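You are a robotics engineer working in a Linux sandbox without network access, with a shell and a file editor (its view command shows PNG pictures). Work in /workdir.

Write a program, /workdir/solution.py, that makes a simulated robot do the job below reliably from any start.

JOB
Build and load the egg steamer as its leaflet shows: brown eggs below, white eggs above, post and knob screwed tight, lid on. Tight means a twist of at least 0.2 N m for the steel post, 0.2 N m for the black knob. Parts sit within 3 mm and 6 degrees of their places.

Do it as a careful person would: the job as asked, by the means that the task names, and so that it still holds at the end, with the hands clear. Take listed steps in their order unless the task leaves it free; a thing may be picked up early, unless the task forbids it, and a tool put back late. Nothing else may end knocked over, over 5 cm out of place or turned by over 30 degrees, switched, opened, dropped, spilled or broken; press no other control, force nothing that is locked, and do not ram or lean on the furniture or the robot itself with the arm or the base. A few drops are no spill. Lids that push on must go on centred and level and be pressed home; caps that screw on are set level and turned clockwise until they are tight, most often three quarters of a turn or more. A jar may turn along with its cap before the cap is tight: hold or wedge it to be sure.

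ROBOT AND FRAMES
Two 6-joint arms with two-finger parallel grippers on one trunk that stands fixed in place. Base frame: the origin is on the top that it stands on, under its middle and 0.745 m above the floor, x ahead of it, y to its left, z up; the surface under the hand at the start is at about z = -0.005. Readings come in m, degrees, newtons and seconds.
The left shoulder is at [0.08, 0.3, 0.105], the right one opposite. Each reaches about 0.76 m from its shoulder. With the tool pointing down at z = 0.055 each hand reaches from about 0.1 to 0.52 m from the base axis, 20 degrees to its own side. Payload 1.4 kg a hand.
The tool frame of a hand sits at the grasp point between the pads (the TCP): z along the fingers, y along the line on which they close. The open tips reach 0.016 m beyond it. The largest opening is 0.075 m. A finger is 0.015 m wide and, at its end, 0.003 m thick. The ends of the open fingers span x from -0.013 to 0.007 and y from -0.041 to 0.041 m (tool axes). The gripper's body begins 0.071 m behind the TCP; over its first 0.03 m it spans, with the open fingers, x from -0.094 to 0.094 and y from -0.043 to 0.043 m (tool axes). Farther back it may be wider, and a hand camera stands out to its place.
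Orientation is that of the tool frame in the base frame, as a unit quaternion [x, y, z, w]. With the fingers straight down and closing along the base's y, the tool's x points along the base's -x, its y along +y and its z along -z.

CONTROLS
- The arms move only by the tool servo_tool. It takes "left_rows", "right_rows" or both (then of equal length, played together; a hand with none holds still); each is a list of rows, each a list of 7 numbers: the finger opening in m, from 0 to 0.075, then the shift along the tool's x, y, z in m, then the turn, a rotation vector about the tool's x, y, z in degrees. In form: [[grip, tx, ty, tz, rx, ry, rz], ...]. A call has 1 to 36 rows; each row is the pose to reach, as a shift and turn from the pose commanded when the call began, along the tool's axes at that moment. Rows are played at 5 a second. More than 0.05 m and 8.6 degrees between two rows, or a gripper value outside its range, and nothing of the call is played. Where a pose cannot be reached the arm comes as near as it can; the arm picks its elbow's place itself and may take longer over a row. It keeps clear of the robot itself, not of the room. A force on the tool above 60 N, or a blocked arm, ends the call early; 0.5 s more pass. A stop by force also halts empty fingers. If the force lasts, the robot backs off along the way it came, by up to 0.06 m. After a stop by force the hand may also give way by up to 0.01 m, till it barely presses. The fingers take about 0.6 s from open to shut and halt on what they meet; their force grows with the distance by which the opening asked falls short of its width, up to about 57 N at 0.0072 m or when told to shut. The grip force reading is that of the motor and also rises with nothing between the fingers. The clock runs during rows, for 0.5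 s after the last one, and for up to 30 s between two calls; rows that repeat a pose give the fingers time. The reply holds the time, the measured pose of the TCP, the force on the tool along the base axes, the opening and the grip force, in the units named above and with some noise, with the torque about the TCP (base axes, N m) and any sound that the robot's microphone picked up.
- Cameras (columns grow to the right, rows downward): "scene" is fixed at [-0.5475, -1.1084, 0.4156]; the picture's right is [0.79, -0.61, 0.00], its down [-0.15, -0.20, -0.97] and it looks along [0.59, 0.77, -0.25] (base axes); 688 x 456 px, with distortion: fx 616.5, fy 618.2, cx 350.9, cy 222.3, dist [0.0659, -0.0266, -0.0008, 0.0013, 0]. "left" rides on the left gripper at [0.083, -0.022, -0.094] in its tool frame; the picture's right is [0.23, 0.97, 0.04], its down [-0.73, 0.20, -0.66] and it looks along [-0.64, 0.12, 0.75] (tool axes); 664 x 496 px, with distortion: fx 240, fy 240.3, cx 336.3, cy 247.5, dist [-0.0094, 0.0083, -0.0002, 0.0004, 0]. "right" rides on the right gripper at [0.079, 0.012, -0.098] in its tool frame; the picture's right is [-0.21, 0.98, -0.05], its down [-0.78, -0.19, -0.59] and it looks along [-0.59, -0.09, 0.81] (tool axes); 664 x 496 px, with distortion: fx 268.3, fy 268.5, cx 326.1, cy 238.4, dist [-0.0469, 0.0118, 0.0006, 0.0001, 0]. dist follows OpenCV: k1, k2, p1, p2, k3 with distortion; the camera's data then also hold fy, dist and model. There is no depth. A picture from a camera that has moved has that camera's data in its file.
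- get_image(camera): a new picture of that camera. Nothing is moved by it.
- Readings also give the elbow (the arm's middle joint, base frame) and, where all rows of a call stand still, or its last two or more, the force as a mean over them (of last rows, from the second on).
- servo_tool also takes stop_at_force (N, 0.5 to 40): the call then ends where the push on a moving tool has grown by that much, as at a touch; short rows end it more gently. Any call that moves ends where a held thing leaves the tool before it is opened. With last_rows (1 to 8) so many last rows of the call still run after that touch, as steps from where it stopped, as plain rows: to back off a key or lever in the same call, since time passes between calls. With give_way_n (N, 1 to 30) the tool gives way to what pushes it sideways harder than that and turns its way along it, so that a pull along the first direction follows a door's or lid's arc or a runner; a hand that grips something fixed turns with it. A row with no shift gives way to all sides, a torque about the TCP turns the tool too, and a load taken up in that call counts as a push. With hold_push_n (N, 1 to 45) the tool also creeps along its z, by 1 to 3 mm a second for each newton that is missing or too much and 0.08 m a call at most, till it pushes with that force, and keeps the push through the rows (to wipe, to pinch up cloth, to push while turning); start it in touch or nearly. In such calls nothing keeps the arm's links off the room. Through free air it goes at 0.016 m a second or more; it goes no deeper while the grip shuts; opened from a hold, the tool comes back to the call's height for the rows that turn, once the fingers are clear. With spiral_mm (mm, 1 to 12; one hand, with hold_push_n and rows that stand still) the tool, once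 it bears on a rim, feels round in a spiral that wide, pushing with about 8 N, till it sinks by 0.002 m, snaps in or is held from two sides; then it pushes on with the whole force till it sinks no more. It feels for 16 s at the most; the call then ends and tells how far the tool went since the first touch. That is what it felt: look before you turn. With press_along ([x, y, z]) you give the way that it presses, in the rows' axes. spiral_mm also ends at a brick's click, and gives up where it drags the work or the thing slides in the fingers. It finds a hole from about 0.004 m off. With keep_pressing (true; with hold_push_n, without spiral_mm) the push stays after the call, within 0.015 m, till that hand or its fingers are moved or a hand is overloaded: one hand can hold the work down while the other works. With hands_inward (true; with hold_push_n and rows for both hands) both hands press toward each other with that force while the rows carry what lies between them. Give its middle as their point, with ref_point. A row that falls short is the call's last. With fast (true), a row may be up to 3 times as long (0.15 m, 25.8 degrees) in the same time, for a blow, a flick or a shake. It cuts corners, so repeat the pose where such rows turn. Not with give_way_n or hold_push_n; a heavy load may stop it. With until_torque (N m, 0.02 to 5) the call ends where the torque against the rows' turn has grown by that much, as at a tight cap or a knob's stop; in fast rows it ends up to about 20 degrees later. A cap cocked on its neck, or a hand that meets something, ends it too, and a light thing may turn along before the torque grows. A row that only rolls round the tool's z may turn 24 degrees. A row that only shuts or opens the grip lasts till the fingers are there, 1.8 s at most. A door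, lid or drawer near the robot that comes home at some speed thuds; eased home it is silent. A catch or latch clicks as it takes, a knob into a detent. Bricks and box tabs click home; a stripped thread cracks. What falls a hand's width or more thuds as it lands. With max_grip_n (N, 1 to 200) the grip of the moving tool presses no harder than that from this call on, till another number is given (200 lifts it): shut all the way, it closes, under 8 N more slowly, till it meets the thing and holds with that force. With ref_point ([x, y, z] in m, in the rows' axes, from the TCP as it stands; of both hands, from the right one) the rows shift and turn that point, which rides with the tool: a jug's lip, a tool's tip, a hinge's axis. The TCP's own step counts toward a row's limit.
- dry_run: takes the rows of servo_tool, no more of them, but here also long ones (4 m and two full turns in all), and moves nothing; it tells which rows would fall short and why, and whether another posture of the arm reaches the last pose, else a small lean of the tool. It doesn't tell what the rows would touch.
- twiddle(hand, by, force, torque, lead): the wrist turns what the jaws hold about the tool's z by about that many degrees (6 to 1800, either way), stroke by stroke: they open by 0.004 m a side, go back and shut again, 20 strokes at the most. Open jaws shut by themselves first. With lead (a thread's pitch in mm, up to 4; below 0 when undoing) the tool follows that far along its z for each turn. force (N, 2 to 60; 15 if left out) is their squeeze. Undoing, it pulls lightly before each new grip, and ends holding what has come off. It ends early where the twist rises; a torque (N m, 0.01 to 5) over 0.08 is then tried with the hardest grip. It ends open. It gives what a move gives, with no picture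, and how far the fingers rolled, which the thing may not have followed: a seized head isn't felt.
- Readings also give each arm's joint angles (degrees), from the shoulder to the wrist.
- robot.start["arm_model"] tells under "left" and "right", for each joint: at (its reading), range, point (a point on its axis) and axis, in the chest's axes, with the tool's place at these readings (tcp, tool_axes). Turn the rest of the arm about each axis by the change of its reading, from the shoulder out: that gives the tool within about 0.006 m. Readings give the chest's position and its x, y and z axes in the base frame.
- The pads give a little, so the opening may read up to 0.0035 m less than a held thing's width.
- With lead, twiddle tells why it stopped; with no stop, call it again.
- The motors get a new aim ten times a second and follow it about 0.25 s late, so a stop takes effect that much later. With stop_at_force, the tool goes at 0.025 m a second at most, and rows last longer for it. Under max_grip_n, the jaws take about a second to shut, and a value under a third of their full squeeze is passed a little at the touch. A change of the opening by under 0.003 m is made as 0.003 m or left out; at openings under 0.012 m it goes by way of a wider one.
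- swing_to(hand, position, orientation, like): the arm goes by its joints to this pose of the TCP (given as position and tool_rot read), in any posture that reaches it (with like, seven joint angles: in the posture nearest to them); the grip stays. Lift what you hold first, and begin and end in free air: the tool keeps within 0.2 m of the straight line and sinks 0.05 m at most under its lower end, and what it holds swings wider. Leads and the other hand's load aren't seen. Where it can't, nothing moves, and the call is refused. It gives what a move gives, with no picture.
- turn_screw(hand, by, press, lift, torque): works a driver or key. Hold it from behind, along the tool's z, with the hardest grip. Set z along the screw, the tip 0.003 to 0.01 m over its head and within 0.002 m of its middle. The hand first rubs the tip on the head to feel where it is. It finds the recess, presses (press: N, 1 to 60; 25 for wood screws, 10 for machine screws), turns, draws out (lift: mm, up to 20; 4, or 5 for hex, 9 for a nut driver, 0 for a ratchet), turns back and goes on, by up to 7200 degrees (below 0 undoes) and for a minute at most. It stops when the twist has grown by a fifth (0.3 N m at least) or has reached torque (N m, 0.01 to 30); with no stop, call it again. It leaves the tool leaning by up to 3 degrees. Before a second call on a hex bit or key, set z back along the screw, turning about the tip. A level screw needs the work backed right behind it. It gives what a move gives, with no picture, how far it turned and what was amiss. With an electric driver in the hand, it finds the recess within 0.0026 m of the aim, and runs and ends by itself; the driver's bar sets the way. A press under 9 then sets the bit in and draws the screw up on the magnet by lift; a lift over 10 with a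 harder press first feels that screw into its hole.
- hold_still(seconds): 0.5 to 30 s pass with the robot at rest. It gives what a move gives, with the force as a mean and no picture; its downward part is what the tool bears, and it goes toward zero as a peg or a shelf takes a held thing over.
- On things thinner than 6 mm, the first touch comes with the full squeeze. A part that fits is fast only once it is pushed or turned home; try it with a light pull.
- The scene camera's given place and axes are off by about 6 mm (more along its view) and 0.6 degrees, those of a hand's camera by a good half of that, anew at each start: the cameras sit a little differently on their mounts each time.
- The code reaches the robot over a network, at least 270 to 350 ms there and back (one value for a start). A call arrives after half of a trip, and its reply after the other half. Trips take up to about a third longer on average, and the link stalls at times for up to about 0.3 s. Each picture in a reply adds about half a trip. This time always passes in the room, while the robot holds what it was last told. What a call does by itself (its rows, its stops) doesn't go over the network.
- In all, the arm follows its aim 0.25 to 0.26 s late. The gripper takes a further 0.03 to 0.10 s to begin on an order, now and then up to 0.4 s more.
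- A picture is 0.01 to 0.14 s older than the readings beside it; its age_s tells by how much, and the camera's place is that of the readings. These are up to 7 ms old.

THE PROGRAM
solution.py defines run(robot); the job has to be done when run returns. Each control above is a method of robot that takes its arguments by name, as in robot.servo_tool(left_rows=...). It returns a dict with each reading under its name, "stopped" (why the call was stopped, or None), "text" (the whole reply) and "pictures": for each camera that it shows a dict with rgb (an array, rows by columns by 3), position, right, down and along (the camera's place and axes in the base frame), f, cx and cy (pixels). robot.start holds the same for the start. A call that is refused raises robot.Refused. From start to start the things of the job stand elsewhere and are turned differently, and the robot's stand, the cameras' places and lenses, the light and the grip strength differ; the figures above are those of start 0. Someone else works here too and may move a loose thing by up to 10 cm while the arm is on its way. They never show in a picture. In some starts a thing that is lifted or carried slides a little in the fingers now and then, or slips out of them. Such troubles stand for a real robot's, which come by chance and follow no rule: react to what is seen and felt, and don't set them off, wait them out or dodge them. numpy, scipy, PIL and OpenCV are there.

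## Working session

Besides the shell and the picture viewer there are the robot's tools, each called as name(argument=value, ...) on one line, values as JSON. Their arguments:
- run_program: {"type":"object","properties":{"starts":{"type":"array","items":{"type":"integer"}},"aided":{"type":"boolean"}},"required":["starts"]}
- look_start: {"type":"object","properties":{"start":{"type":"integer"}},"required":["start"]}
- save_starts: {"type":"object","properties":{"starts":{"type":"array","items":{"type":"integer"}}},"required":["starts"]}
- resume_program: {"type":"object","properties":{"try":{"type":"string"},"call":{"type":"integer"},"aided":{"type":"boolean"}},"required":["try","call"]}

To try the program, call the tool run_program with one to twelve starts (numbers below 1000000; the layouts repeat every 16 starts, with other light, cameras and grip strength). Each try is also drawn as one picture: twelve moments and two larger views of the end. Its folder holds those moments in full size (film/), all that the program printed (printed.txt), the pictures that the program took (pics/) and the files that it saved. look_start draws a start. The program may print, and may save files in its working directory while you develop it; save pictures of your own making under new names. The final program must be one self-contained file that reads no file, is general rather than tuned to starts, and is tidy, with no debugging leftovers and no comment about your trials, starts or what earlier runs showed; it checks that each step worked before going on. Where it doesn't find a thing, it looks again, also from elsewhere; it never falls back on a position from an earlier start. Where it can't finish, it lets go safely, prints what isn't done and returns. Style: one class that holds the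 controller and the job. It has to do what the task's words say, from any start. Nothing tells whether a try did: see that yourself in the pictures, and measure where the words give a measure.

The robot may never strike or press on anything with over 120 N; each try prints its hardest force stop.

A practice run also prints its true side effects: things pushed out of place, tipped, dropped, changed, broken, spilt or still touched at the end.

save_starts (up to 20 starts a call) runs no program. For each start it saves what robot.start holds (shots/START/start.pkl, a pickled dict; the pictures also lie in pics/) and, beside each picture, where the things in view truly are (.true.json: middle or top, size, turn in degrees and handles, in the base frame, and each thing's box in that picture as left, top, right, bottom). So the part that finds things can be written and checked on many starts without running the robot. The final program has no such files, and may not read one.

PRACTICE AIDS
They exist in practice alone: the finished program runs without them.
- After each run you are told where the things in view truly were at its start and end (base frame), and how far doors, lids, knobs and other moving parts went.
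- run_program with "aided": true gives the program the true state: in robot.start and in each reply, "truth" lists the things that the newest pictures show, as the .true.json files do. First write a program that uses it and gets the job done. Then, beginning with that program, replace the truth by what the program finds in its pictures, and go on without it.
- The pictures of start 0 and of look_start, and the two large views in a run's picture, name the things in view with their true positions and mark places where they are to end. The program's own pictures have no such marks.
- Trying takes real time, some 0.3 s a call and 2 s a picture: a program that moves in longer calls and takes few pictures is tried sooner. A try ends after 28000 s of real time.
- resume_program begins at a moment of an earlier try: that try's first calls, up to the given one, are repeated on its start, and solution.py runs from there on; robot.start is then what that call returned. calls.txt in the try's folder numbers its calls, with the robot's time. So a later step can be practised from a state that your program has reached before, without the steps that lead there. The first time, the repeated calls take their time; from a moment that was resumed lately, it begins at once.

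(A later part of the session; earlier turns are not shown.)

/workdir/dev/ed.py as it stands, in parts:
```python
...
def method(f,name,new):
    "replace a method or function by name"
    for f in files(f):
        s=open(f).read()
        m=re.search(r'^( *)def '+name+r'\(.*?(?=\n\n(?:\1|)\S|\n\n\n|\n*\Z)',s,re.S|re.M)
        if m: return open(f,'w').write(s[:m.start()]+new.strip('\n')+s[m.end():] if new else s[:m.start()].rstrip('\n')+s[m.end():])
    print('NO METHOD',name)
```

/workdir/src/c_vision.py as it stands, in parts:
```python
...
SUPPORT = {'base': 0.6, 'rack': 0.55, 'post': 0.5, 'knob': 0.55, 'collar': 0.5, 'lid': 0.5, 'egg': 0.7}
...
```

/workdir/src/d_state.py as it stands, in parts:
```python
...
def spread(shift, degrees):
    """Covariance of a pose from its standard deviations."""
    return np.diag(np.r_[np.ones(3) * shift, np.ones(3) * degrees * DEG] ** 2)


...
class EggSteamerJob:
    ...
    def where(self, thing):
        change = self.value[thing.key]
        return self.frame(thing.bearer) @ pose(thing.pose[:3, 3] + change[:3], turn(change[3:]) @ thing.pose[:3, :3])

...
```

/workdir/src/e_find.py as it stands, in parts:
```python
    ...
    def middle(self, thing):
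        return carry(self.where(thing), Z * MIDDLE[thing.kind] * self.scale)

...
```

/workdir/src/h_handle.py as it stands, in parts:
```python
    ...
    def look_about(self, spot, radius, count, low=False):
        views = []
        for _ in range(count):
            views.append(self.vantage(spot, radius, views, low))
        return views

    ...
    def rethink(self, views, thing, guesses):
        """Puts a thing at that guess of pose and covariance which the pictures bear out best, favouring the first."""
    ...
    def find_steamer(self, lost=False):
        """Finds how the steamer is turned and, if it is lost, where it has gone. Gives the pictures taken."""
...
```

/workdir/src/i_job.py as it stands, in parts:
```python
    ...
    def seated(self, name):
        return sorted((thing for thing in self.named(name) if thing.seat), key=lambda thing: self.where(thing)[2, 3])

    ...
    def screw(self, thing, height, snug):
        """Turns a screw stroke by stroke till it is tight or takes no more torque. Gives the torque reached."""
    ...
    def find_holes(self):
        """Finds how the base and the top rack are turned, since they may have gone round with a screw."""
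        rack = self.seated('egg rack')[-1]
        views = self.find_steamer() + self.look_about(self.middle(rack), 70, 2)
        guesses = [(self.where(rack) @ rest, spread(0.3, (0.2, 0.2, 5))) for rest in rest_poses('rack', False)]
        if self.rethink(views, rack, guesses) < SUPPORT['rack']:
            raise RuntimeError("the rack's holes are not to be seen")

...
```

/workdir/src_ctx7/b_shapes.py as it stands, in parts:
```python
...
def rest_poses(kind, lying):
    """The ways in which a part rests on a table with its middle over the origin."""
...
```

```bash
cd /workdir && cat src/i_job.py src/z_run.py
```

```text
    # ------------------------------------------------------------ the steps of the leaflet

    def seated(self, name):
        return sorted((thing for thing in self.named(name) if thing.seat), key=lambda thing: self.where(thing)[2, 3])

    def check_seat(self, plan, shift, degrees):
        """Looks whether a thing that was let go sits this near to its seat."""
        thing, seat = plan.thing, self.frame(plan.seat.bearer) @ plan.pose
        T = pose((*seat[:2, 3], self.where(thing)[2, 3]), self.where(thing)[:3, :3])
        self.put(thing, thing.bearer, T, spread((0.5, 0.5, 1.5), 2))
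        shown = self.look(plan.hand, *self.steamer(), thing)[-1] or self.recheck(thing)
        off = inverse(self.frame(plan.seat.bearer) @ plan.pose) @ self.where(thing)
        note('SEAT', thing.name, shown, off[:3, 3], tilt(off) / DEG)
        if not shown or np.linalg.norm(off[:3, 3]) > shift or tilt(off) > degrees * DEG:
            raise RuntimeError(f'the {thing.name} does not sit in its place')
        thing.seat = plan.seat
        self.pin(thing)

    def pin(self, thing):
        """Notes that a seated thing is at its seat, within the play that it has there."""
        seat = self.frame(thing.bearer) @ thing.seat.pose
        heading = bearing((inverse(seat) @ self.where(thing))[:3, 0])
        self.put(thing, thing.bearer, seat @ about(Z, heading), spread((0.3, 0.3, 0.5), (0.2, 0.2, 3)))

    def fit_rack(self, tier):
        lower = self.seated('egg rack')
        heading = bearing((inverse(self.where(self.base)) @ self.where(lower[0]))[:3, 0]) if lower else 30 * DEG
        turns = heading + np.arange(0, 360, 120 if lower else 60) * DEG
        plan = self.fetch('egg rack', [self.seat('rack', self.base, pose(Z * SEAT_HEIGHTS[tier]), turns)])
        self.thread_on(plan, (STUD + 14.5) * self.scale)
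        self.glide(plan.hand, self.tool_for(plan, -2), step=5)
        self.release(plan)
        self.check_seat(plan, 2.5, 2.5)

    def start_screw(self, name):
        kind = name.split()[-1]
        plan = self.fetch(name, [self.seat(kind, self.base, pose(Z * SEAT_HEIGHTS[kind]))])
        self.thread_on(plan, STUD * self.scale)
        self.glide(plan.hand, self.tool_for(plan, 1), step=3)
        note('ONSTUD', (inverse(self.where(self.base) @ plan.pose) @ self.where(plan.thing))[:3, 3])
        self.release(plan)
        self.check_seat(plan, 8, 4)

    def roll(self, hand, tool, axis, start, end, push=0):
        """Swings the tool clockwise about a plumb axis from one angle to another. Gives the torque against it."""
        angles = np.linspace(start, end, 3 + int(abs(end - start) / (13 * DEG)))[1:]
        self.trace(hand, self.joints(hand, swung(tool, axis, -angles)), push)
        return self.reading[hand + '_ft_torque'][2]

    def spin(self, hand, tool, axis, span):
        """Takes a screw lightly, turns it briskly and lets go, so that the loaded steamer is handled as briefly as can be.

        Gives how far it ran free."""
        path = self.joints(hand, swung(tool, axis, -np.linspace(0, span, 2 + int(span / (18 * DEG)))))
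        aims = [self.aim[hand]] + self.aims(hand, path[1:], 8) + self.aims(hand, path[-2:])[1:] * 2
        aims = np.clip(aims, JOINT_LOW, JOINT_HIGH)
        *rows, last = self.rows(hand, aims)
        rows, self.aim[hand] = [[0, *row[1:]] for row in rows] + [last], aims[-1]
        if not cut_short(self.command('servo_tool', **{hand + '_rows': rows}, fast=True, max_grip_n=20, until_torque=0.07)):
            return span
        self.rest(hand)
        self.set_jaws(hand, self.jaws[hand])
        return span * np.abs(path - self.q[hand]).max(1).argmin() / len(path)

    def screw(self, thing, height, snug):
        """Turns a screw stroke by stroke till it is tight or takes no more torque. Gives the torque reached."""
        hand, grasp, span = self.plan_stroke(thing, height * self.scale)
        if hand is None:
            raise RuntimeError(f'neither hand can turn the {thing.name}')
        note('STROKE', hand, span / DEG, tilt(grasp @ FINGERS_DOWN) / DEG)
        self.jaws[hand] = self.jaw_gap(thing)
        self.travel(hand, self.joints(hand, raised(self.where(thing) @ grasp, 22)))
        self.look(hand, *self.steamer())
        tool, axis, marks = self.where(thing) @ grasp, self.where(thing)[:3, 3], np.linspace(0, span / 2, 6)
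        self.settle(hand, raised(tool, 6), 1.5)
        idle = np.mean([self.roll(hand, raised(tool, 4), axis, *ends) for ends in zip(marks, marks[1:])])
        note('IDLE', idle)
        angle, torques = marks[-1], []
        for turns in np.arange(0, 14, span / (360 * DEG)):
            self.roll(hand, raised(tool, 4), axis, angle, 0)
            self.settle(hand, tool, 1)
            if thing.kind == 'knob' and turns < 8 and not snug:
                note('at', t := time.time())
                angle = self.spin(hand, tool, axis, span)
                note('SPIN', angle / DEG, time.time() - t, self.tool(hand)[:3, 3] - tool[:3, 3], screw_truth(self, thing))
                snug = angle < span
                continue
            self.shut(hand)
            if self.opening[hand] < 12:
                raise RuntimeError(f'the {thing.name} is not between the fingers')
            note('SHUT', self.opening[hand], self.reading[hand + '_grip_force'], self.tool(hand)[:3, 3] - tool[:3, 3])
            angle, done = 0, False
            while angle < span - DEG and not done:
                start, angle = angle, min(span, angle + (5 if snug else 21) * DEG)
                push = min(18 + 4 * len(torques), 36) if snug else 12
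                torques.append(self.roll(hand, tool, axis, start, angle, push) - idle)
                note('ROLL', angle / DEG, torques[-1], self.reading[hand + '_contact_force'], screw_truth(self, thing))
                snug = max(torques[-3:]) > 0.1
                torques = torques if snug else []
                done = sum(np.greater(torques, 1.5 * TIGHT)) > 1 or len(torques) > 13
            self.let_go(hand, self.jaw_gap(thing))
            if done:
                self.glide(hand, raised(self.tool(hand), 22))
                return sorted(torques)[-2]
        raise RuntimeError(f'the {thing.name} turns without getting tight')

    def tighten(self, name, *heights):
        """Screws a part home, gripping it at each of these heights till one gives ample torque."""
        thing, torque = self.seated(name)[0], 0
        for height in heights:
            if torque < 1.5 * TIGHT:
                torque = max(torque, self.screw(thing, height, torque > 0))
        note('TIGHT', name, torque)
        if torque < 1.15 * TIGHT:
            raise RuntimeError(f'the {name} took only {torque:.2f} N m')

    def find_holes(self):
        """Finds how the base and the top rack are turned, since they may have gone round with a screw."""
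        rack = self.seated('egg rack')[-1]
        views = self.find_steamer() + self.look_about(self.middle(rack), 70, 2)
        guesses = [(self.where(rack) @ rest, spread(0.3, (0.2, 0.2, 5))) for rest in rest_poses('rack', False)]
        if self.rethink(views, rack, guesses) < SUPPORT['rack']:
            raise RuntimeError("the rack's holes are not to be seen")

    def load_egg(self, name):
        rack = self.seated('egg rack')[-1]
        holes = [pose(HOLE_CIRCLE * turn(Z * third)[:, 0] + Z * SEAT_HEIGHTS['egg']) for third in np.arange(3) * 120 * DEG]
        seats = [seat for seat in (self.seat('egg', rack, hole) for hole in holes)
                 if all(apart(seat.pose, egg.seat.pose) > 20 for egg in self.seated(name))]
        plan = self.fetch(name, seats)
        self.set_down(plan)
        self.check_seat(plan, 5, 15)

    def level_eggs(self, name, degrees):
        """Looks at the top rack's eggs from the sides and sets those anew that lean more than this."""
        rack = self.seated('egg rack')[-1]
        for allowed in np.geomspace(degrees, 5.5, 5):
            while len(self.seated(name)) < KIT[name]:
                self.load_egg(name)
            eggs, views = self.seated(name), self.look_about(self.middle(rack) + 18 * Z, 55, 4, low=True)
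            for egg in eggs:
                self.put(egg, rack, self.where(egg), spread(0.7, (8, 8, 0.1)))
            sightings = np.sum([[bool(self.sight(view, thing)) for thing in [rack] + eggs] for view in views], 0)
            for egg in itertools.compress(eggs, sightings[1:] < 2):
                self.find_stance(views, egg)
            note('LEAN', sightings, *['%.1f/%s' % (tilt(self.where(egg)) / DEG, (true_of(self, egg) or '--')[1]) for egg in eggs], show_view(self, views[0]))
            leaning = [egg for egg in eggs if tilt(self.where(egg)) > allowed * DEG]
            if not leaning:
                return
            for egg in leaning:
                egg.seat, egg.studied = None, True
        raise RuntimeError(f'a {name} keeps leaning')

    def fit_glass(self, name):
        kind = name.split()[-1]
        bearer = (self.seated('glass collar') or [self.base])[0]
        plan = self.fetch(name, [self.seat(kind, bearer, pose(Z * SEAT_HEIGHTS[kind]))])
        self.thread_on(plan, SKIRT * self.scale, 7)
        self.release(plan)
        self.check_seat(plan, 2.5, 1.5)

    # ------------------------------------------------------------ the job

    def free_hand(self, hand, keep):
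        """Lifts what a hand holds and, unless it is kept, sets it aside. Else looks for what it has lost, and draws it back."""
        thing = self.held(hand)
        if thing:
            seat, T = self.errand.seat, self.where(thing)
            place = self.frame(seat.bearer) @ seat.pose
            if self.grips(hand, thing):
                if apart(T, place) < 40:
                    self.glide(hand, raised(self.tool(hand), max(0, place[2, 3] + seat.lift - T[2, 3])))
                if not keep:
                    self.errand.seat = self.nearest_stop(self.errand)
                    self.bring_over(self.errand)
                    self.put_aside(self.errand)
                return
            if apart(T, place) < 20:
                self.put(thing, seat.bearer, place, spread(2, 3))
            else:
                self.put(thing, 'table', pose((*T[:2, 3], self.table)), resting_spread(thing.kind, False))
        if not self.parked(hand):
            self.let_go(hand, min(75, self.opening[hand] + 12))
            self.lead(hand, self.standoff(hand, self.tool(hand), 50))
        if thing:
            self.relocate(thing)

    def steps(self):
        return [('finding the parts', self.survey),
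                ('the lower rack', self.fit_rack, 'lower rack'),
                ('setting the post on its stud', self.start_screw, 'steel post'),
                ('tightening the post', self.tighten, 'steel post', 34, 2),
                ("finding the lower rack's holes", self.find_holes),
                *[('a brown egg', self.load_egg, 'brown egg')] * 3,
                ('standing the brown eggs upright', self.level_eggs, 'brown egg', 2.6),
                ('the collar', self.fit_glass, 'glass collar'),
                ('the upper rack', self.fit_rack, 'upper rack'),
                ('setting the knob on the post', self.start_screw, 'black knob'),
                ('tightening the knob', self.tighten, 'black knob', 12, 7),
                ("finding the upper rack's holes", self.find_holes),
                *[('a white egg', self.load_egg, 'white egg')] * 3,
                ('standing the white eggs upright', self.level_eggs, 'white egg', 3.1),
                ('the lid', self.fit_glass, 'glass lid')]

    def attempt(self, step, *arguments):
        """Tries a step till it works, freeing the hands after each mishap. Tells if it did."""
        self.forget_mishaps()
        for mishaps in range(ATTEMPTS):
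            try:
                for hand in SIDE if mishaps else ():
                    self.free_hand(hand, keep=mishaps % 3)
                step(*arguments)
                return True
            except (RuntimeError, ValueError, self.robot.Refused) as trouble:
                note('TROUBLE', trouble, '' if isinstance(trouble, RuntimeError) else traceback.format_exc())
                print(f'Trouble: {trouble}')
        return False

    def stand_clear(self):
        for hand in SIDE:
            self.free_hand(hand, keep=False)
        for hand in SIDE:
            self.park(hand)

    def work(self):
        left = list(itertools.dropwhile(lambda step: self.attempt(*step[1:]), self.steps()))
        if not self.attempt(self.stand_clear):
            left.append(('drawing the hands back',))
        print('Not done: ' + ', '.join(step[0] for step in left) if left else 'The steamer is built and loaded.')


def run(robot):
    EggSteamerJob(robot).work()
```

```bash
cd /workdir && cat src/h_handle.py
```

```text
    # ------------------------------------------------------------ looking round

    def tour(self):
        """Pictures the table with both hands, and finds on the way how their cameras sit and how they tint things."""
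        views = []
        for hand in SIDE:
            for *figures, self.jaws[hand] in SURVEY:
                self.travel(hand, posture(hand, *figures))
                views.append(self.view(hand))
            self.park(hand)
            own = views[-len(SURVEY):]
            self.sight_fingers([view for view in own if view.opening > 70])
            self.sight_fingers([view for view in own if view.opening < 5])
            self.casts[hand] = self.casts[hand] * colour_cast(own)
            for view in own:
                view.free, view.cast = gripper_mask(view, self.lens_mount(hand), view.opening), self.casts[hand]
        return views

    def survey(self):
        views = self.tour()
        self.base = self.base or self.find_base(views)
        if not self.base:
            for spot in np.array(SEARCH_SPOTS, float):
                self.base = self.base or self.find_base(self.look_about(spot, 120, 2))
            raise RuntimeError('the steamer base did not show at first sight')
        self.seek_missing(views)
        heights = self.map_clutter(views)
        views.clear()
        self.set_clutter(heights)
        for name, count in KIT.items():
            while len(self.named(name)) < count and self.search(name, SEARCH_SPOTS):
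                pass

    def vantage(self, spot, radius, earlier, low):
        """Pictures the area about a spot from where a hand sees it well, and otherwise than earlier views did."""
        area, options = spot + np.vstack([ring(radius * share, 0, 8)[:, :3] for share in (0.3, 1)]), []
        for hand in SIDE:
            inward, lens = -SIDE[hand] * bearing(spot - SHOULDER[hand]) / DEG, self.first_views[hand]
            figures = self.random.uniform([inward - 40, 170, 70, -90, -15], [inward + 40, 520, 270, 90, 70], (1500, 5))
            q = posture(hand, *figures.T)
            q = q[leeway(q) > 4]
            cameras, lens.free = self.tool(hand, q) @ self.lens_mount(hand), gripper_mask(lens, self.lens_mount(hand), 75)
            seen, sights = carry(inverse(cameras), area), cameras[:, :3, 3] - spot
            clear = np.all([rod_gap(top - 30 * Z, cameras[:, None, :3, 3], area, 55) > 0 for top in SHOULDER.values()], 0)
            merits = (in_picture(lens, project(lens, seen)) & (seen[..., 2] > 20) & clear).mean(1) ** 2
            merits *= (self.room(hand, q, 30 if low else HEADROOM) > 26) / (np.linalg.norm(sights, axis=1) + 60)
            merits *= level(unit(sights)) ** (2 * low) * (0.1 if self.held(hand) else 1) * (np.abs(q[:, 0]) < 105 * DEG)
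            for view in earlier:
                merits *= np.minimum(0.1 + np.linalg.norm(unit(sights) - unit(view.given[:3, 3] - spot), axis=1), 0.8)
            options.append((merits.max(), hand, q[merits.argmax()]))
        merit, hand, q = max(options, key=lambda option: option[0])
        if merit > 0:
            self.jaws[hand] = 0 if self.held(hand) else 75
            self.travel(hand, q)
        return self.view(hand)

    def look_about(self, spot, radius, count, low=False):
        views = []
        for _ in range(count):
            views.append(self.vantage(spot, radius, views, low))
        return views

    def search(self, name, spots):
        """Looks for one more part of this name about each spot in turn, and harder where it was last seen."""
        for spot in np.array(spots, float):
            likely = tuple(spot) not in SEARCH_SPOTS
            views, area = self.look_about(spot, 120, 2 + likely), grid_about(spot[0] + [-190, 190], spot[1] + [-190, 190])
            self.map_edges(views)
            for thing in self.seek(views, name, 1, area, leniency=0.1 * (likely and name.endswith('egg'))):
                under = level(TABLE_GRID - self.middle(thing)[:2]) < EXTENT[thing.kind] * self.scale + 12
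                self.set_clutter(np.where(under, np.minimum(self.clutter, 19 * (thing.kind == 'egg')), self.clutter))
                return thing
        return None

    def relocate(self, thing, keep=False):
        """Looks for a thing that is not where it was. If it shows nowhere near, it is forgotten or kept as an obstacle."""
        note('RELOCATE', thing.name, self.middle(thing), thing.doubts)
        if thing.bearer != 'table' and self.recheck(thing):
            thing.doubts += 1
            return
        self.things.remove(thing)
        self.search_spots = [self.middle(thing) * [1, 1, 0]] + SEARCH_SPOTS
        found = self.search(thing.name, self.search_spots[:1])
        if found:
            found.doubts = thing.doubts + (apart(self.where(found), self.where(thing)) < 10)
        elif keep:
            thing.doubts += 1
            self.things.append(thing)

    def sight(self, view, thing):
        """Updates a thing, which may have slid, from a picture. Tells if it is there, or None if that doesn't show."""
        root = thing
        while not isinstance(root.bearer, str):
            root = root.bearer
        rolls, lying = root.kind == 'egg' and root.bearer != 'table', tilt(root.pose) > 0.3
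        freedom = resting_spread(root.kind, lying) if root.bearer == 'table' else spread((4, 0.8, 4), 0.5 if rolls else 4)
        before, best, top, verdict = self.snapshot(), None, SUPPORT[thing.kind] - 0.1 * rolls, False
        for slide, handicap in ((0.3, 0), (2.5, 0.04), (8, 0.1), (9, 0.13)):
            self.loosen(root.key, freedom * (slide / 4) ** 2 + spread(0, 25 * (rolls and slide > 5)))
            fit = self.measure(view, thing, widely=slide > 8)
            if fit is None or fit.share < 0.5 or fit.support - handicap > SUPPORT[thing.kind] - 0.2:
                verdict = None
            if fit is None or fit.share < (0.15 if thing is self.base else 0.25):
                break
            note(' sight', thing.name, slide, fit.support, fit.share, fit.strain)
            if fit.support - handicap > top and fit.strain < 25:
                best, top = (fit, self.snapshot()), fit.support - handicap
            stays = fit.support > 0.5 if rolls else root is not thing and EXTENT[thing.kind] < 50
            if top > (0.88 if root.bearer == 'table' else 0.8) or (slide > 1 and stays):
                break
            if slide > 5 and not rolls and (best or fit.share < 0.5):
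                break
        self.value, self.covariance = best[1] if best else before
        if best:
            best[0].accept()
        return True if best else verdict

    def look(self, hand, *things):
        self.latest = self.view(hand)
        return [self.sight(self.latest, thing) for thing in things]

    def steamer(self):
        """The large parts of the steamer as far as it is built."""
        return [self.base] + self.seated('glass collar') + self.seated('egg rack')

    def rethink(self, views, thing, guesses):
        """Puts a thing at that guess of pose and covariance which the pictures bear out best, favouring the first."""
        merits = []
        for T, covariance in guesses:
            before = self.snapshot()
            self.put(thing, thing.bearer, T, covariance)
            merit = self.follow(views, thing, finely=True) + 0.05 * (not merits)
            merits.append(merit - (tilt(inverse(T) @ self.where(thing)) > 30 * DEG))
            self.value, self.covariance = before
        note('rethink', thing.name, np.array(merits))
        self.put(thing, thing.bearer, *guesses[np.argmax(merits)])
        return self.follow(views, thing)

    def find_steamer(self, lost=False):
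        """Finds how the steamer is turned and, if it is lost, where it has gone. Gives the pictures taken."""
        T = self.where(self.base)
        views = self.look_about(self.middle(self.base), 120 if lost else 95, 2 + lost)
        if lost:
            self.map_edges(views)
            spots = grid_about(T[0, 3] + [-150, 150], T[1, 3] + [-150, 150])
            cells = peaks(self.score_table(views, 'base', False, spots)[0], 5)
            places = [T] + [pose((*spots[cell], self.table), T[:3, :3]) for cell in cells]
            self.rethink(views, self.base, [(place, resting_spread('base', False)) for place in places])
        turned = self.where(self.base) @ about(Z, self.handle_turn(views, self.base))
        self.put(self.base, 'table', turned, resting_spread('base', False, 2))
        self.follow(views, self.base)
        return views

    def find_stance(self, views, egg):
        """Finds whether an egg stands or lies, and where its tip points."""
        upright = pose(self.where(egg)[:3, 3])
        tipped = upright @ about(Z, np.arange(8) * 45 * DEG)[:, None] @ about(Y, np.array([45, 90, 135]) * DEG)
        return self.rethink(views, egg, [(T, resting_spread('egg', T is not upright or egg.bearer != 'table'))
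                                         for T in (upright, *tipped.reshape(-1, 4, 4))])

    def recheck(self, thing):
        """Finds the steamer anew and looks from several sides at a part that should be on it. Tells if it is."""
        views = self.find_steamer(lost=True) + self.look_about(self.middle(thing), EXTENT[thing.kind], 2, low=True)
        if thing.kind == 'egg':
            support, thing.studied = self.find_stance(views, thing), True
        else:
            guesses = [(self.where(thing) @ rest, spread(1.5, 3)) for rest in rest_poses(thing.kind, False)]
            support = self.rethink(views, thing, guesses)
        note('RECHECK', thing.name, support, show_view(self, views[0]), show_view(self, views[-1]))
        return support > SUPPORT[thing.kind] - 0.1

    def study(self, thing):
        """Looks at an egg that doesn't stand from several sides, to tell its tip from its blunt end."""
        if thing.kind == 'egg' and tilt(self.where(thing)) > 12 * DEG and not thing.studied:
            self.find_stance(self.look_about(self.middle(thing), 30, 3), thing)
            thing.studied = True

    # ------------------------------------------------------------ handling

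    def inspect(self, hand, thing, close):
        """Looks at a thing and its neighbours and finds those again that have gone. Tells if all was in place."""
        near = [other for other in self.things if other.bearer == 'table' and other not in (thing, self.base)
                and not other.doubts and apart(self.where(other), self.where(thing)) < 220]
        shown = self.look(hand, thing, *near)
        if close and not thing.doubts and thing.bearer == 'table':
            shown[0] = bool(shown[0])
        gone = [other for other, there in zip([thing] + near, shown) if there is False]
        for other in gone:
            self.relocate(other, keep=other is not thing)
        return not gone

    def grips(self, hand, thing):
        return self.opening[hand] > 0.2 * thing.hold.width

    def pick(self, plan):
        """Closes in on a thing, looking on the way, and lifts it. Tells if it is in the hand."""
        hand, thing, planned = plan.hand, plan.thing, self.where(plan.thing)
        grip = thing.hold = plan.hold
        hover, views = self.hover(thing, planned), []
        note('PICK', thing.name, hand, plan.cost, 'lean', tilt(plan.grasp @ FINGERS_DOWN) / DEG, 'RELAY' * (plan.seat.bearer == 'table'))
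        self.jaws[hand] = self.jaw_gap(thing)
        for rise in (70, 0):
            self.travel(hand, self.standoff(hand, raised(self.where(thing) @ plan.grasp, hover), rise))
            if not self.inspect(hand, thing, close=not rise):
                return False
            views.append(self.latest)
            if thing.kind == 'egg' and thing.bearer == 'table' and not rise and not thing.studied:
                self.find_stance(views, thing)
                thing.pose = thing.pose @ about(Z, untwist(inverse(self.where(thing)) @ planned)[5])
            if apart(self.where(thing), planned) > 6 or tilt(inverse(planned) @ self.where(thing)) > 10 * DEG:
                return False
        self.settle(hand, raised(self.where(thing) @ plan.grasp, hover), 2.5)
        self.glide(hand, raised(self.where(thing) @ plan.grasp, 20))
        self.settle(hand, raised(self.where(thing) @ plan.grasp, 6), 1)
        if self.look(hand, thing)[0] is not False or thing.doubts:
            self.approach(hand, self.where(thing) @ plan.grasp)
            self.shut(hand, grip.force)
        note('gripped', self.opening[hand], grip.width * self.scale, self.reading[hand + '_grip_force'])
        tool, T = self.tool(hand), self.where(thing)
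        if not self.grips(hand, thing) or abs(self.opening[hand] - grip.width * self.scale) > grip.leeway:
            self.set_jaws(hand, self.jaw_gap(thing))
            self.barred[hand].append(self.q[hand])
            self.glide(hand, raised(tool, hover))
            self.relocate(thing)
            return False
        origin = inverse(self.frame(thing.bearer)) @ T
        plan.origin = self.seat(thing.kind, thing.bearer, pose(origin[:3, 3] / self.scale, origin[:3, :3]), final=False)
        off_centre = carry(inverse(tool) @ T @ plan.grasp, grip.depth * Z)[1]
        give = spread((0.7, 0.3, 0.7), 0.3 if thing.kind == 'egg' else 1.5)
        self.put(thing, hand, pose(-off_centre * tool[:3, 1]) @ T, give, 8 * Z)
        self.lift(hand, thing, hover, aside=plan.origin.bearer == 'table' and EXTENT[thing.kind] > 50)
        self.look(hand, thing)
        return True

    def lift(self, hand, thing, height, aside):
        """Lifts a thing that was just gripped. It may first be drawn aside, out from under whatever overhangs its rim."""
        tool, others = self.tool(hand), [other for other in self.things if other is not thing]
        shifts = np.vstack([0 * Z] + [ring(radius, 0, 16)[:, :3] for radius in (6, 12, 20) if aside])
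        hulls = carry(raised(self.where(thing), np.linspace(3, height + 20, 8)), HULLS[thing.kind] * self.scale)
        points = hulls.reshape(-1, 3) + shifts[:, None]
        merits = np.minimum(self.gap_to(others, points).min(1), 9) + 0.3 * np.minimum(self.clutter_gap(points).min(1), 5)
        shift = shifts[np.argmax(merits - 0.2 * level(shifts))]
        if shift.any():
            note('DRAWN ASIDE', thing.name, shift, merits[0], merits.max())
            self.glide(hand, pose(shift + 4 * Z) @ tool, step=4)
        self.glide(hand, pose(shift + height * Z) @ tool)

    def grasp_on(self, thing):
        """The tool's pose in the frame of the thing that it holds."""
        return inverse(self.where(thing)) @ self.tool(thing.bearer)

    def has_slid(self, plan):
        now, planned = inverse(self.grasp_on(plan.thing)), inverse(plan.grasp)
        return tilt(plan.grasp @ now) > 8 * DEG or np.linalg.norm(carry(now - planned, plan.thing.hold.points.mean(0))) > 8

    def tool_for(self, plan, height):
        """The tool pose that holds a plan's thing at this height over its seat."""
        if not self.grips(plan.hand, plan.thing) or self.has_slid(plan):
            raise RuntimeError(f'the {plan.thing.name} has slipped')
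        return raised(self.frame(plan.seat.bearer) @ plan.pose, height) @ self.grasp_on(plan.thing)

    def nearest_stop(self, plan):
        """The best stop that a held thing can be taken to as it is held, or else the place that it came from."""
        stops = [(30, plan.origin), *itertools.islice(self.stops(plan.thing, plan.seat), 300)]
        grasp = self.grasp_on(plan.thing)
        return min(stops, key=lambda stop: stop[0] + self.placing(plan.hand, plan.thing, grasp, stop[1])[0])[1]

    def bring_over(self, plan, retry=True):
        """Carries a thing over its seat or, if it has slid so that it can't go there, over a stop."""
        hand, thing = plan.hand, plan.thing
        cost, T = self.placing(hand, thing, self.grasp_on(thing), plan.seat)
        if not np.isfinite(cost) and not self.has_slid(plan):
            cost, T = self.placing(hand, thing, plan.grasp, plan.seat)
        if not np.isfinite(cost):
            plan.seat = self.nearest_stop(plan)
            cost, T = self.placing(hand, thing, self.grasp_on(thing), plan.seat)
        plan.grasp, plan.pose = self.grasp_on(thing), inverse(self.frame(plan.seat.bearer)) @ T
        self.travel(hand, self.joints(hand, self.tool_for(plan, plan.seat.lift)))
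        shown = self.look(hand, thing, *self.steamer(), *(self.seated('white egg') or self.seated('brown egg')))[1:]
        if retry and plan.seat.bearer != 'table' and False in shown and True not in shown:
            note('LOST STEAMER')
            self.find_steamer(lost=True)
            self.bring_over(plan, retry=False)

    def lower(self, plan, height):
        """Brings a thing down to a height just over its seat and lines it up there by sight."""
        heavy = plan.thing.hold.weight > 1
        self.glide(plan.hand, self.tool_for(plan, min(height + 16 + 12 * heavy, plan.seat.lift)))
        if heavy:
            self.settle(plan.hand, self.tool_for(plan, height + 22), 1.5)
            self.glide(plan.hand, self.tool_for(plan, height + 12))
        self.settle(plan.hand, self.tool_for(plan, height + 1), 1)
        self.look(plan.hand, plan.thing, *self.steamer())
        self.settle(plan.hand, self.tool_for(plan, height))

    def release(self, plan):
        hand, thing, T = plan.hand, plan.thing, self.where(plan.thing)
        self.put(thing, plan.seat.bearer, T, spread(1.5, 2))
        self.let_go(hand, self.jaw_gap(thing, loosely=True))
        self.glide(hand, raised(self.tool(hand), self.hover(thing, T)))

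    def set_down(self, plan):
        """Stands or lays a thing on a bare seat."""
        self.lower(plan, 5)
        self.approach(plan.hand, self.tool_for(plan, -1.5))
        self.release(plan)

    def next_plan(self, name, seats):
        loose = [thing for thing in self.named(name) if not thing.seat]
        loose = [thing for thing in loose if thing.bearer != 'table'] or loose or [self.search(name, self.search_spots)]
        if not loose[0]:
            raise RuntimeError(f'no {name} is to be seen')
        for thing in loose:
            self.study(thing)
        plan = self.choose(loose, seats)
        if not np.isfinite(plan.cost):
            self.forget_mishaps()
            self.relocate(plan.thing, keep=True)
            raise RuntimeError(f'neither hand can take the {name}')
        return plan

    def fetch(self, name, seats):
        """Brings a part of this name over one of the seats, with a stop for a new grasp if need be."""
        for _ in range(12):
            if not any(map(self.held, SIDE)):
                self.errand = self.next_plan(name, seats)
                if not self.pick(self.errand):
                    continue
            self.bring_over(self.errand)
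            if self.errand.seat.final:
                return self.errand
            self.put_aside(self.errand)
        raise RuntimeError(f'the {name} could not be picked up')

    def put_aside(self, plan):
        self.set_down(plan)
        self.put(plan.thing, plan.seat.bearer, self.frame(plan.seat.bearer) @ plan.pose,
                 resting_spread(plan.thing.kind, tilt(plan.pose) > 0.3))
        plan.thing.studied = False

    def thread_on(self, plan, top, depth=4):
        """Pecks a part onto a stud or rim whose top it meets this high over its seat, till it sinks in."""
        self.lower(plan, top + 3)
        lead = np.zeros(3)
        for peck in range(24):
            spot = 0.45 * np.sqrt(max(0, peck - 1)) * turn(Z * 2.4 * peck)[:, 0]
            miss = self.approach(plan.hand, pose(spot + lead) @ self.tool_for(plan, top - depth))
            if miss[2] < depth / 2:
                note('PECKS', plan.thing.name, peck + 1)
                return
            lead = np.clip(lead - 0.6 * (miss + lead), -2.5, 2.5) * [1, 1, 0]
        self.glide(plan.hand, self.tool_for(plan, plan.seat.lift))
        self.find_steamer(lost=True)
        raise RuntimeError(f'the {plan.thing.name} does not go on')
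```

```bash
cd /workdir && cat src/e_find.py src/f_move.py
```

```text
    # ------------------------------------------------------------ finding the parts

    def new_thing(self, name, T, covariance):
        kind = name.split()[-1]
        thing = SimpleNamespace(name=name, kind=kind, hold=HOLDS.get(kind), key=next(self.serial),
                                seat=None, doubts=0, studied=False)
        self.put(thing, 'table', T, covariance)
        return thing

    def find_base(self, views):
        """Finds the red base with the arms' errors still unknown, and learns most of them from it."""
        guesses = []
        for view in views:
            camera = self.camera(view)
            maps, sizes = sky_maps(view, camera), np.arange(0.86, 1.25, 0.035)
            scores = np.array([table_scores(maps, camera[:3, 3] - Z * self.table, 'base', [pose()], size, TABLE_GRID)[0]
                               for size in sizes])
            for cell in peaks(scores.max(0), 2):
                M = inverse(camera) @ pose((*TABLE_GRID[cell], self.table))
                M[:3, 3] /= sizes[scores[:, cell[0], cell[1]].argmax()]
                wall = redness(colours_at(view, carry(M, ring(66, 28, 36)[:, :3])))
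                if (wall > 0.2).sum() > 5:
                    guesses.append((scores.max(0)[cell], view, M))
        base = None
        for score, view, M in sorted(guesses, key=lambda guess: -guess[0]):
            M[:3, 3] *= self.scale
            T = self.camera(view) @ M
            thing = base or self.new_thing('steamer base', pose((*T[:2, 3], self.table)), spread((30, 30, 0.05), 0.02))
            fit = self.measure(view, thing, pose(M[:3, 3], (inverse(self.camera(view)) @ self.where(thing))[:3, :3]))
            if fit and fit.support > 0.6 and fit.share > 0.5 and fit.strain < 30:
                fit.accept()
                base = thing
            elif base is None:
                self.drop_unknown(thing.key)
        if base:
            base.pose = base.pose @ about(Z, self.handle_turn(views, base))
            self.things.append(base)
        return base

    def handle_turn(self, views, base):
        """How far the base's red handles are turned from where they were thought to be."""
        band, red = carry(self.where(base), ring(81, 26, 360)[:, :3] * self.scale), np.zeros(360)
        for view in views:
            camera = self.camera(view)
            pixels = project(view, carry(inverse(camera), band))
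            eye = (inverse(self.where(base)) @ camera)[:3, 3] / self.scale
            far = 3 * ring(81, 26, 360)[:, :3] - 2 * eye
            shown = in_picture(view, pixels) & ~hidden(far, eye, [(0, 69, 0, 39)])
            red += shown * (np.clip(redness(sample(view.colour, pixels[None])[0] / view.cast), 0.05, 0.25) - 0.12) / (eye @ eye)
        match = ndimage.gaussian_filter1d(ndimage.uniform_filter1d(red[:180] + red[180:], 25, mode='wrap'), 3, mode='wrap')
        return wrap((match.argmax() + 0.5) * DEG, np.pi) if match.max() > 0 else 0.0

    def score_table(self, views, kind, lying, spots):
        """Sums over the pictures how well a part fits at each spot; also gives its likeliest pose at a cell."""
        rests, total, layers = rest_poses(kind, lying), np.zeros(spots.shape[:2], np.float32), []
        for view in views:
            eye = view.mapped_from[:3, 3] - Z * self.table
            scores, choice = table_scores(view.maps, eye, kind, rests, self.scale, spots)
            scores *= np.minimum(1, 350 ** 2 / (((spots - eye[:2]) ** 2).sum(-1) + eye[2] ** 2))
            total += scores
            layers.append((scores.astype(np.float16), choice, eye))

        def pose_at(cell):
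            _, choice, eye = max(layers, key=lambda layer: layer[0][cell])
            rest = about(Z, bearing(spots[cell] - eye[:2])) @ rests[choice[cell]]
            return pose(np.r_[spots[cell], self.table] + rest[:3, 3] * self.scale, rest[:3, :3])

        return cv2.GaussianBlur(total, (0, 0), 0.8), pose_at

    def map_edges(self, views):
        for view in views:
            view.mapped_from = self.camera(view)
            view.maps = sky_maps(view, view.mapped_from)

    def follow(self, views, thing, most=6, finely=False):
        """Measures a thing in the nearest pictures that show it. Gives how sure they are of it, from 0 to 1."""
        place, weights, supports = self.where(thing)[:3, 3], [], []
        ranges = [np.linalg.norm(self.camera(view)[:3, 3] - place) for view in views]
        for i in np.argsort(ranges):
            fit = self.measure(views[i], thing) if ranges[i] < 700 and len(weights) < most else None
            if fit and fit.share > 0.35:
                if fit.support > SUPPORT[thing.kind] and fit.strain < 25:
                    fit.accept()
                weights.append(fit.share ** 2 / fit.blur)
                unlike = looks_like(views[i], fit.pose, fit.scale, thing.name) is False
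                supports.append((fit.closeness if finely else fit.support) - 0.25 * unlike)
        best = np.argsort(-np.multiply(weights, np.power(supports, 3)))[:3]
        weights, supports = np.array(weights)[best], np.array(supports)[best]
        return (weights @ supports + 0.2 * (SUPPORT[thing.kind] - 0.25)) / (weights.sum() + 0.2)

    def middle(self, thing):
        return carry(self.where(thing), Z * MIDDLE[thing.kind] * self.scale)

    def taken(self, spot):
        return any(np.linalg.norm(self.middle(other)[:2] - spot) < min(EXTENT[other.kind], 65) * self.scale + 6
                   for other in self.things if other.bearer == 'table')

    def try_out(self, views, name, T, lying):
        """How well the pictures bear out a part at this pose."""
        before = self.snapshot()
        merit = self.follow(views, self.new_thing(name, T, resting_spread(name.split()[-1], lying)), 4)
        self.value, self.covariance = before
        return merit

    def seek(self, views, name, count=1, spots=TABLE_GRID, leniency=0):
        """Adds the best matches of a named part in these pictures to the known things, and gives them."""
        kind, trials, found = name.split()[-1], [], []
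        for lying in (False, True)[:1 + (kind in MAY_LIE)]:
            scores, pose_at = self.score_table(views, kind, lying, spots)
            tried, toppled = 0, lying and kind == 'egg'
            for cell in peaks(scores, 50):
                if tried > count + 2 or self.taken(spots[cell]):
                    continue
                T = pose_at(cell)
                votes = [looks_like(view, inverse(view.mapped_from) @ T, self.scale, name) for view in views
                         if apart(view.mapped_from, T) < 600]
                if votes.count(True) > 0.4 * votes.count(False):
                    tried += 1
                    for guess in T @ about(X, [0, np.pi][:1 + toppled]):
                        merit = self.try_out(views, name, guess, lying) + 0.05 * scores[cell]
                        note(name, '%.2f%s' % (merit, spots[cell].astype(int)) + 'L' * lying) if merit > 0.4 else 0
                        if merit > SUPPORT[kind] + 0.09 * (kind == 'knob') - leniency:
                            trials.append((merit - 0.1 * toppled, spots[cell], guess, lying))
        for merit, spot, T, lying in sorted(trials, key=lambda trial: -trial[0]):
            if len(found) < count and not self.taken(spot):
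                found.append(self.new_thing(name, T, resting_spread(kind, lying)))
                self.follow(views, found[-1])
                self.things.append(found[-1])
        return found

    def named(self, name):
        return [thing for thing in self.things if thing.name == name]

    def seek_missing(self, views):
        for names in (('egg rack', 'glass collar', 'brown egg'), KIT):
            self.map_edges(views)
            for name in names:
                if len(self.named(name)) < KIT[name]:
                    self.seek(views, name, KIT[name] - len(self.named(name)))

    def map_clutter(self, views):
        """Gives every spot that shows neither bare table nor a part the height that something there may have."""
        floor = np.c_[TABLE_GRID.reshape(-1, 2), np.full(TABLE_GRID.size // 2, self.table)]
        bare, blue, seen = np.zeros((3, len(floor)))
        for view in views:
            camera = self.camera(view)
            points = carry(inverse(camera), floor)
            pixels = project(view, points)
            ranges = np.linalg.norm(points, axis=1)
            free = view.free.astype(np.uint8)
            for thing in self.things:
                hull = carry(inverse(camera) @ self.where(thing), HULLS[thing.kind] * self.scale * 1.04)
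                if hull[:, 2].min() > 10:
                    cv2.fillConvexPoly(free, cv2.convexHull(project(view, hull).astype(np.int32)), 0)
            shown = np.flatnonzero(in_picture(SimpleNamespace(free=cv2.erode(free, np.ones((9, 9))) > 0), pixels)
                                   & (ranges < 750) & (points[:, 2] > 20))
            u, v = pixels[shown].round().astype(int).T
            colours = np.log(view.colour[v, u] / view.cast + 8)
            tints = colours - colours.mean(1, keepdims=True)
            plain = cv2.blur(roughness(view), (5, 5))[v, u] < 1.6 * view.grain + 0.5
            near = plain & (floor[shown, 0] > 0) & (floor[shown, 0] < 500) & (np.abs(floor[shown, 1]) < 600)
            near &= tints[:, 2] - tints[:, 0] < 0.3
            if near.sum() > 1500:
                tints -= np.median(tints[near], 0)
                light = colours.mean(1) - np.median(colours[near].mean(1))
                weight = (300 / ranges[shown]) ** 4
                seen[shown] += weight
                bare[shown] += weight * (plain & (np.linalg.norm(tints, axis=1) < 0.09) & (np.abs(light) < 0.8))
                blue[shown] += weight * (tints[:, 2] - tints[:, 0] > 0.3)
        bare, blue, seen = ((votes > 0.35 * seen).reshape(TABLE_GRID.shape[:2]) for votes in (bare, blue, seen))
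        ahead = TABLE_GRID[..., 0] > 480
        for thing in self.things:
            offsets, extent = TABLE_GRID - self.middle(thing)[:2], EXTENT[thing.kind] * self.scale + 12
            bare |= level(offsets) < extent
            ahead &= np.hypot(np.maximum(offsets[..., 0], 0), offsets[..., 1]) > extent
        disc = cv2.getStructuringElement(cv2.MORPH_ELLIPSE, (9, 9))
        tray = cv2.dilate(cv2.morphologyEx(blue.astype(np.uint8), cv2.MORPH_CLOSE, disc, iterations=2), disc)
        tray = cv2.morphologyEx(tray, cv2.MORPH_OPEN, disc, iterations=4) > 0
        unknown = cv2.morphologyEx((~bare & ~tray).astype(np.uint8), cv2.MORPH_OPEN, disc)
        pots = np.minimum(7.5 * cv2.distanceTransform(unknown, cv2.DIST_L2, 3), 55)
        behind = np.maximum.accumulate(ahead & seen & ~bare & ~tray, 0)
        behind = ndimage.binary_opening(ndimage.binary_closing(behind, np.ones((1, 15))), np.ones((1, 50)))
        boards = 7 * np.cumsum(ndimage.binary_dilation(behind, np.ones((9, 9))) & ahead, 0)
        return np.max([pots, 19 * tray, np.minimum(boards, 280)], 0)

    # ------------------------------------------------------------ moving

    def start_motion(self):
        self.aim, self.jaws, self.adrift = dict(self.q), dict(self.opening), {}
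        self.ways, self.sag = ({hand: np.zeros(6) for hand in SIDE} for _ in range(2))
        self.random = np.random.default_rng(0)
        self.forget_mishaps()
        self.set_clutter(np.full(TABLE_GRID.shape[:2], 70.))
        for hand in SIDE:
            self.rest(hand)

    def forget_mishaps(self):
        """Drops the extra distance kept from the robot's body, the postures that are shunned and what dry runs told."""
        self.caution = 0
        self.barred, self.asked = ({hand: [] for hand in SIDE} for _ in range(2))

    def command(self, control, **arguments):
        self.take_reading(getattr(self.robot, control)(**arguments))
        return self.reading

    def rest(self, hand):
        """Puts the command where the arm is, so that it is known again and presses on nothing."""
        self.aim[hand] = np.clip(self.q[hand] + self.sag[hand], JOINT_LOW, JOINT_HIGH)
        self.ways[hand], self.adrift[hand], T = np.zeros(6), False, tool_at(hand, self.aim[hand])
        try:
            self.command('swing_to', hand=hand, position=(T[:3, 3] / 1000).tolist(),
                         orientation=Rotation.from_matrix(T[:3, :3]).as_quat().tolist())
        except self.robot.Refused:
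            note('ADRIFT')
            self.adrift[hand] = True

    def rows(self, hand, aims):
        moves = [untwist(T) for T in inverse(tool_at(hand, self.aim[hand])) @ tool_at(hand, np.array(aims))]
        return [np.r_[np.clip(self.jaws[hand], 0, 75) / 1000, move[:3] / 1000, move[3:] / DEG].tolist() for move in moves]

    def send(self, hand, aims, **options):
        """Plays joint commands as rows. Gives what stopped them, if anything did."""
        steps = [self.aim[hand]]
        for aim in np.clip(aims, JOINT_LOW, JOINT_HIGH):
            move = untwist(inverse(tool_at(hand, steps[-1])) @ tool_at(hand, aim))
            count = 1 + int(max(np.linalg.norm(move[:3]) / 42, np.linalg.norm(move[3:]) / (8 * DEG)))
            steps += list(np.linspace(steps[-1], aim, count + 1)[1:])
        for part in np.array_split(steps[1:], 1 + len(steps) // 36):
            reply = self.command('servo_tool', **{hand + '_rows': self.rows(hand, part)}, **options)
            self.aim[hand] = part[-1]
            trouble = cut_short(reply)
            if trouble:
                note('STOPPED', self.q[hand] / DEG, self.q[OTHER[hand]] / DEG)
                self.rest(hand)
                if reply['stopped'] or 'meet' in trouble or np.abs(self.q[hand] - part[-1]).max() > 12 * DEG:
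                    return trouble
        return ''

    def play(self, hand, aims, **options):
        """Plays joint commands. It cuts short an end that the robot's guard bars, and backs off if it is stopped."""
        way, trouble = np.vstack([self.aim[hand], aims]), self.send(hand, aims, **options)
        if 'meet' in trouble and np.abs(self.q[hand] - way[-1]).max() < 10 * DEG:
            trouble = self.send(hand, way[-1:], **options)
        if trouble:
            reached = np.abs(way - self.q[hand]).max(1).argmin()
            self.send(hand, way[max(reached - 4, 0):max(reached, 1)][::-1])
            self.caution += 3 * ('meet' in trouble)
            self.give_up(hand, f'was stopped: {trouble}')

    def give_up(self, hand, reason):
        self.barred[hand].append(self.q[hand])
        raise RuntimeError(f'the {hand} hand {reason}')

    def aims(self, hand, path, push=0):
        """Joint commands that lead through these readings, allowing for friction, the load and a push down in newtons."""
        aims, last, load = [], self.q[hand], self.held(hand)
        weight = load.hold.weight * self.scale ** 3 if load else 0
        centre = carry(inverse(self.tool(hand)), self.middle(load)) if load else np.zeros(3)
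        for q in path:
            moving, J = np.abs(q - last) > 0.5 * DEG, jacobian(hand, q)
            self.ways[hand], last = np.where(moving, np.sign(q - last), self.ways[hand]), np.where(moving, q, last)
            torques = (weight - push) * J[2] + weight * np.cross(tool_at(hand, q)[:3, :3] @ centre, Z) @ J[3:]
            aims.append(q + self.sag[hand] + self.ways[hand] * DRAG + torques / STIFFNESS)
        return aims

    def trace(self, hand, path, push=0):
        self.play(hand, self.aims(hand, path, push))
        if np.abs(self.q[hand] - path[-1]).max() > 9 * DEG:
            self.rest(hand)
            self.give_up(hand, 'did not get where it was sent')

    def glide(self, hand, T, step=8, push=0):
        """Moves the tool straight to a pose; gives how far it ends from there."""
        here = self.tool(hand)
        move = untwist(inverse(here) @ T)
        count = 1 + int(max(np.linalg.norm(move[:3]) / step, np.linalg.norm(move[3:]) / (4 * DEG)))
        self.trace(hand, self.joints(hand, np.array([here @ twist(move * (i + 1) / count) for i in range(count)])), push)
        note('glide', self.tool(hand)[:3, 3] - T[:3, 3], 'dq', (self.q[hand] - self.joints(hand, T)) / DEG, 'F', self.reading[hand + '_contact_force'])
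        return self.tool(hand)[:3, 3] - T[:3, 3]

    def approach(self, hand, T):
        """Comes down on a pose with a run-up of every joint, so that friction holds each back as it did last time."""
        q, run_up, load = self.joints(hand, T), RUN_UP.copy(), self.held(hand)
        J, lever = jacobian(hand, q), (self.where(load) - self.tool(hand))[:3, 3] if load else np.zeros(3)
        drift = (J[:3] + np.cross(J[3:], lever, axis=0))[:2]
        run_up[3:5] = np.clip(np.linalg.solve(drift[:, 3:5], -drift @ run_up), -4 * DEG, 4 * DEG)
        self.trace(hand, q + np.outer([1, 1, 0.65, 0.3, 0], run_up))
        note('approach', self.tool(hand)[:3, 3] - T[:3, 3], 'dq', (self.q[hand] - q) / DEG, 'sag', self.sag[hand] / DEG, 'F', self.reading[hand + '_contact_force'])
        return self.tool(hand)[:3, 3] - T[:3, 3]

    def settle(self, hand, T, within=0.6):
        """Brings the tool to a pose in free air and learns how far the joints fall short there."""
        sag = self.sag[hand]
        for _ in range(5):
            miss = self.approach(hand, T)
            if miss[2] > 2.5 and self.reading[hand + '_contact_force'][2] > 8:
                self.sag[hand] = sag
                self.give_up(hand, 'touches something')
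            self.sag[hand] = np.clip(self.sag[hand] + 0.85 * (self.joints(hand, T) - self.q[hand]), -2 * DEG, 2 * DEG)
            if level(miss) < within and abs(miss[2]) < 2 * within:
                break

    def set_jaws(self, hand, opening, force=200):
        self.jaws[hand] = opening
        self.play(hand, [self.aim[hand]] * 3, max_grip_n=force)

    def shut(self, hand, force=200):
        """Closes the jaws slowly till they touch, so that nothing is jolted, and then squeezes."""
        note('before', p := self.tool(hand)[:3, 3])
        self.set_jaws(hand, 0, 5)
        note('touch', self.opening[hand], self.reading[hand + '_grip_force'], self.tool(hand)[:3, 3] - p)
        self.set_jaws(hand, 0, force)
        note('squeeze', self.opening[hand], self.reading[hand + '_grip_force'], self.tool(hand)[:3, 3] - p)

    def let_go(self, hand, opening):
        """Takes the strain off the arm, so that it doesn't jump, and opens the jaws."""
        self.ways[hand] = np.zeros(6)
        self.trace(hand, [self.q[hand]] * 2)
        self.set_jaws(hand, opening)

    def lead(self, hand, goal):
        self.trace(hand, [*self.find_path(hand, goal), goal])
        if self.adrift[hand]:
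            self.rest(hand)

    def parked(self, hand):
        return np.abs(self.q[hand] - posture(hand, *PARKED)).max() < 5 * DEG

    def travel(self, hand, goal):
        """Takes a hand to a posture, with the other one out of its way."""
        self.park(OTHER[hand])
        self.lead(hand, goal)

    def park(self, hand):
        if not self.parked(hand):
            self.lead(hand, posture(hand, *PARKED))
```

```bash
cd /workdir && cp -r src src_ctx8 && PYTHONPATH=dev python3 - <<'E'
from ed import *
method('i','find_holes','''    def find_holes(self):
        """Finds how the base and the top rack are turned, since they may have gone round with a screw."""
        rack = self.seated('egg rack')[-1]
        for lost in (False, True):
            views = self.find_steamer(lost) + self.look_about(self.middle(rack), 70, 2)
            guesses = [(self.where(rack) @ rest, spread(0.3, (0.2, 0.2, 5))) for rest in rest_poses('rack', False)]
            if self.rethink(views, rack, guesses) > SUPPORT['rack']:
                return
        raise RuntimeError("the rack's holes are not to be seen")
''')
E
grep -n "def find_holes" -A 12 src/i_job.py; ./build.sh dev/x4.py; cat dev/x4.py; cat dev/fin.py
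```

```text
118:    def find_holes(self):
119-        """Finds how the base and the top rack are turned, since they may have gone round with a screw."""
120-        rack = self.seated('egg rack')[-1]
121-        for lost in (False, True):
122-            views = self.find_steamer(lost) + self.look_about(self.middle(rack), 70, 2)
123-            guesses = [(self.where(rack) @ rest, spread(0.3, (0.2, 0.2, 5))) for rest in rest_poses('rack', False)]
124-            if self.rethink(views, rack, guesses) > SUPPORT['rack']:
125-                return
126-        raise RuntimeError("the rack's holes are not to be seen")
127-
128-    def load_egg(self, name):
129-        rack = self.seated('egg rack')[-1]
130-        holes = [pose(HOLE_CIRCLE * turn(Z * third)[:, 0] + Z * SEAT_HEIGHTS['egg']) for third in np.arange(3) * 120 * DEG]
2211 solution.py
def experiment(robot):
    import glob
    if robot.start['time_s']>1:
        c=[f for f in glob.glob('/workdir/runs/*/job_*_t%.1f.pkl'%robot.start['time_s'])]
        job=load(robot,sorted(c)[-1])
    else:
        job=EggSteamerJob(robot);job.done=0
    def keep():
        job.command('hold_still',seconds=.5)
        save(job,'%02d_c%d_t%.1f'%(job.done,CALLS[0],job.reading['time_s']))
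    for name,f,*a in job.steps()[job.done:]:
        note('STEP',name,job.reading['time_s'],time.strftime('%X'),'MB',__import__('resource').getrusage(0).ru_maxrss//1024,'cpu',time.process_time())
        if not job.attempt(f,*a): print('FAILED',name);break
        job.done+=1;keep()
    job.attempt(job.stand_clear)
ATTEMPTS=5
import pickle,glob,sys,numpy as np
from types import SimpleNamespace
exec(open('off.py').read())
for run in sys.argv[1:]:
    C=calls(run);out={}
    for c in C[::-1]:
        T=pickle.load(open(f'/workdir/runs/{run}/st/%03d.pkl'%c,'rb'))[3] or []
        for n,k in (('brown egg',3),('white egg',3),('egg rack',2),('glass collar',1),('glass lid',1)):
            o=[o['tilt'] for o in T if o['name']==n]
            if len(o)==k and n not in out: out[n]=(c,o)
        if len(out)==5: break
    print(run,C[-1],out)
```

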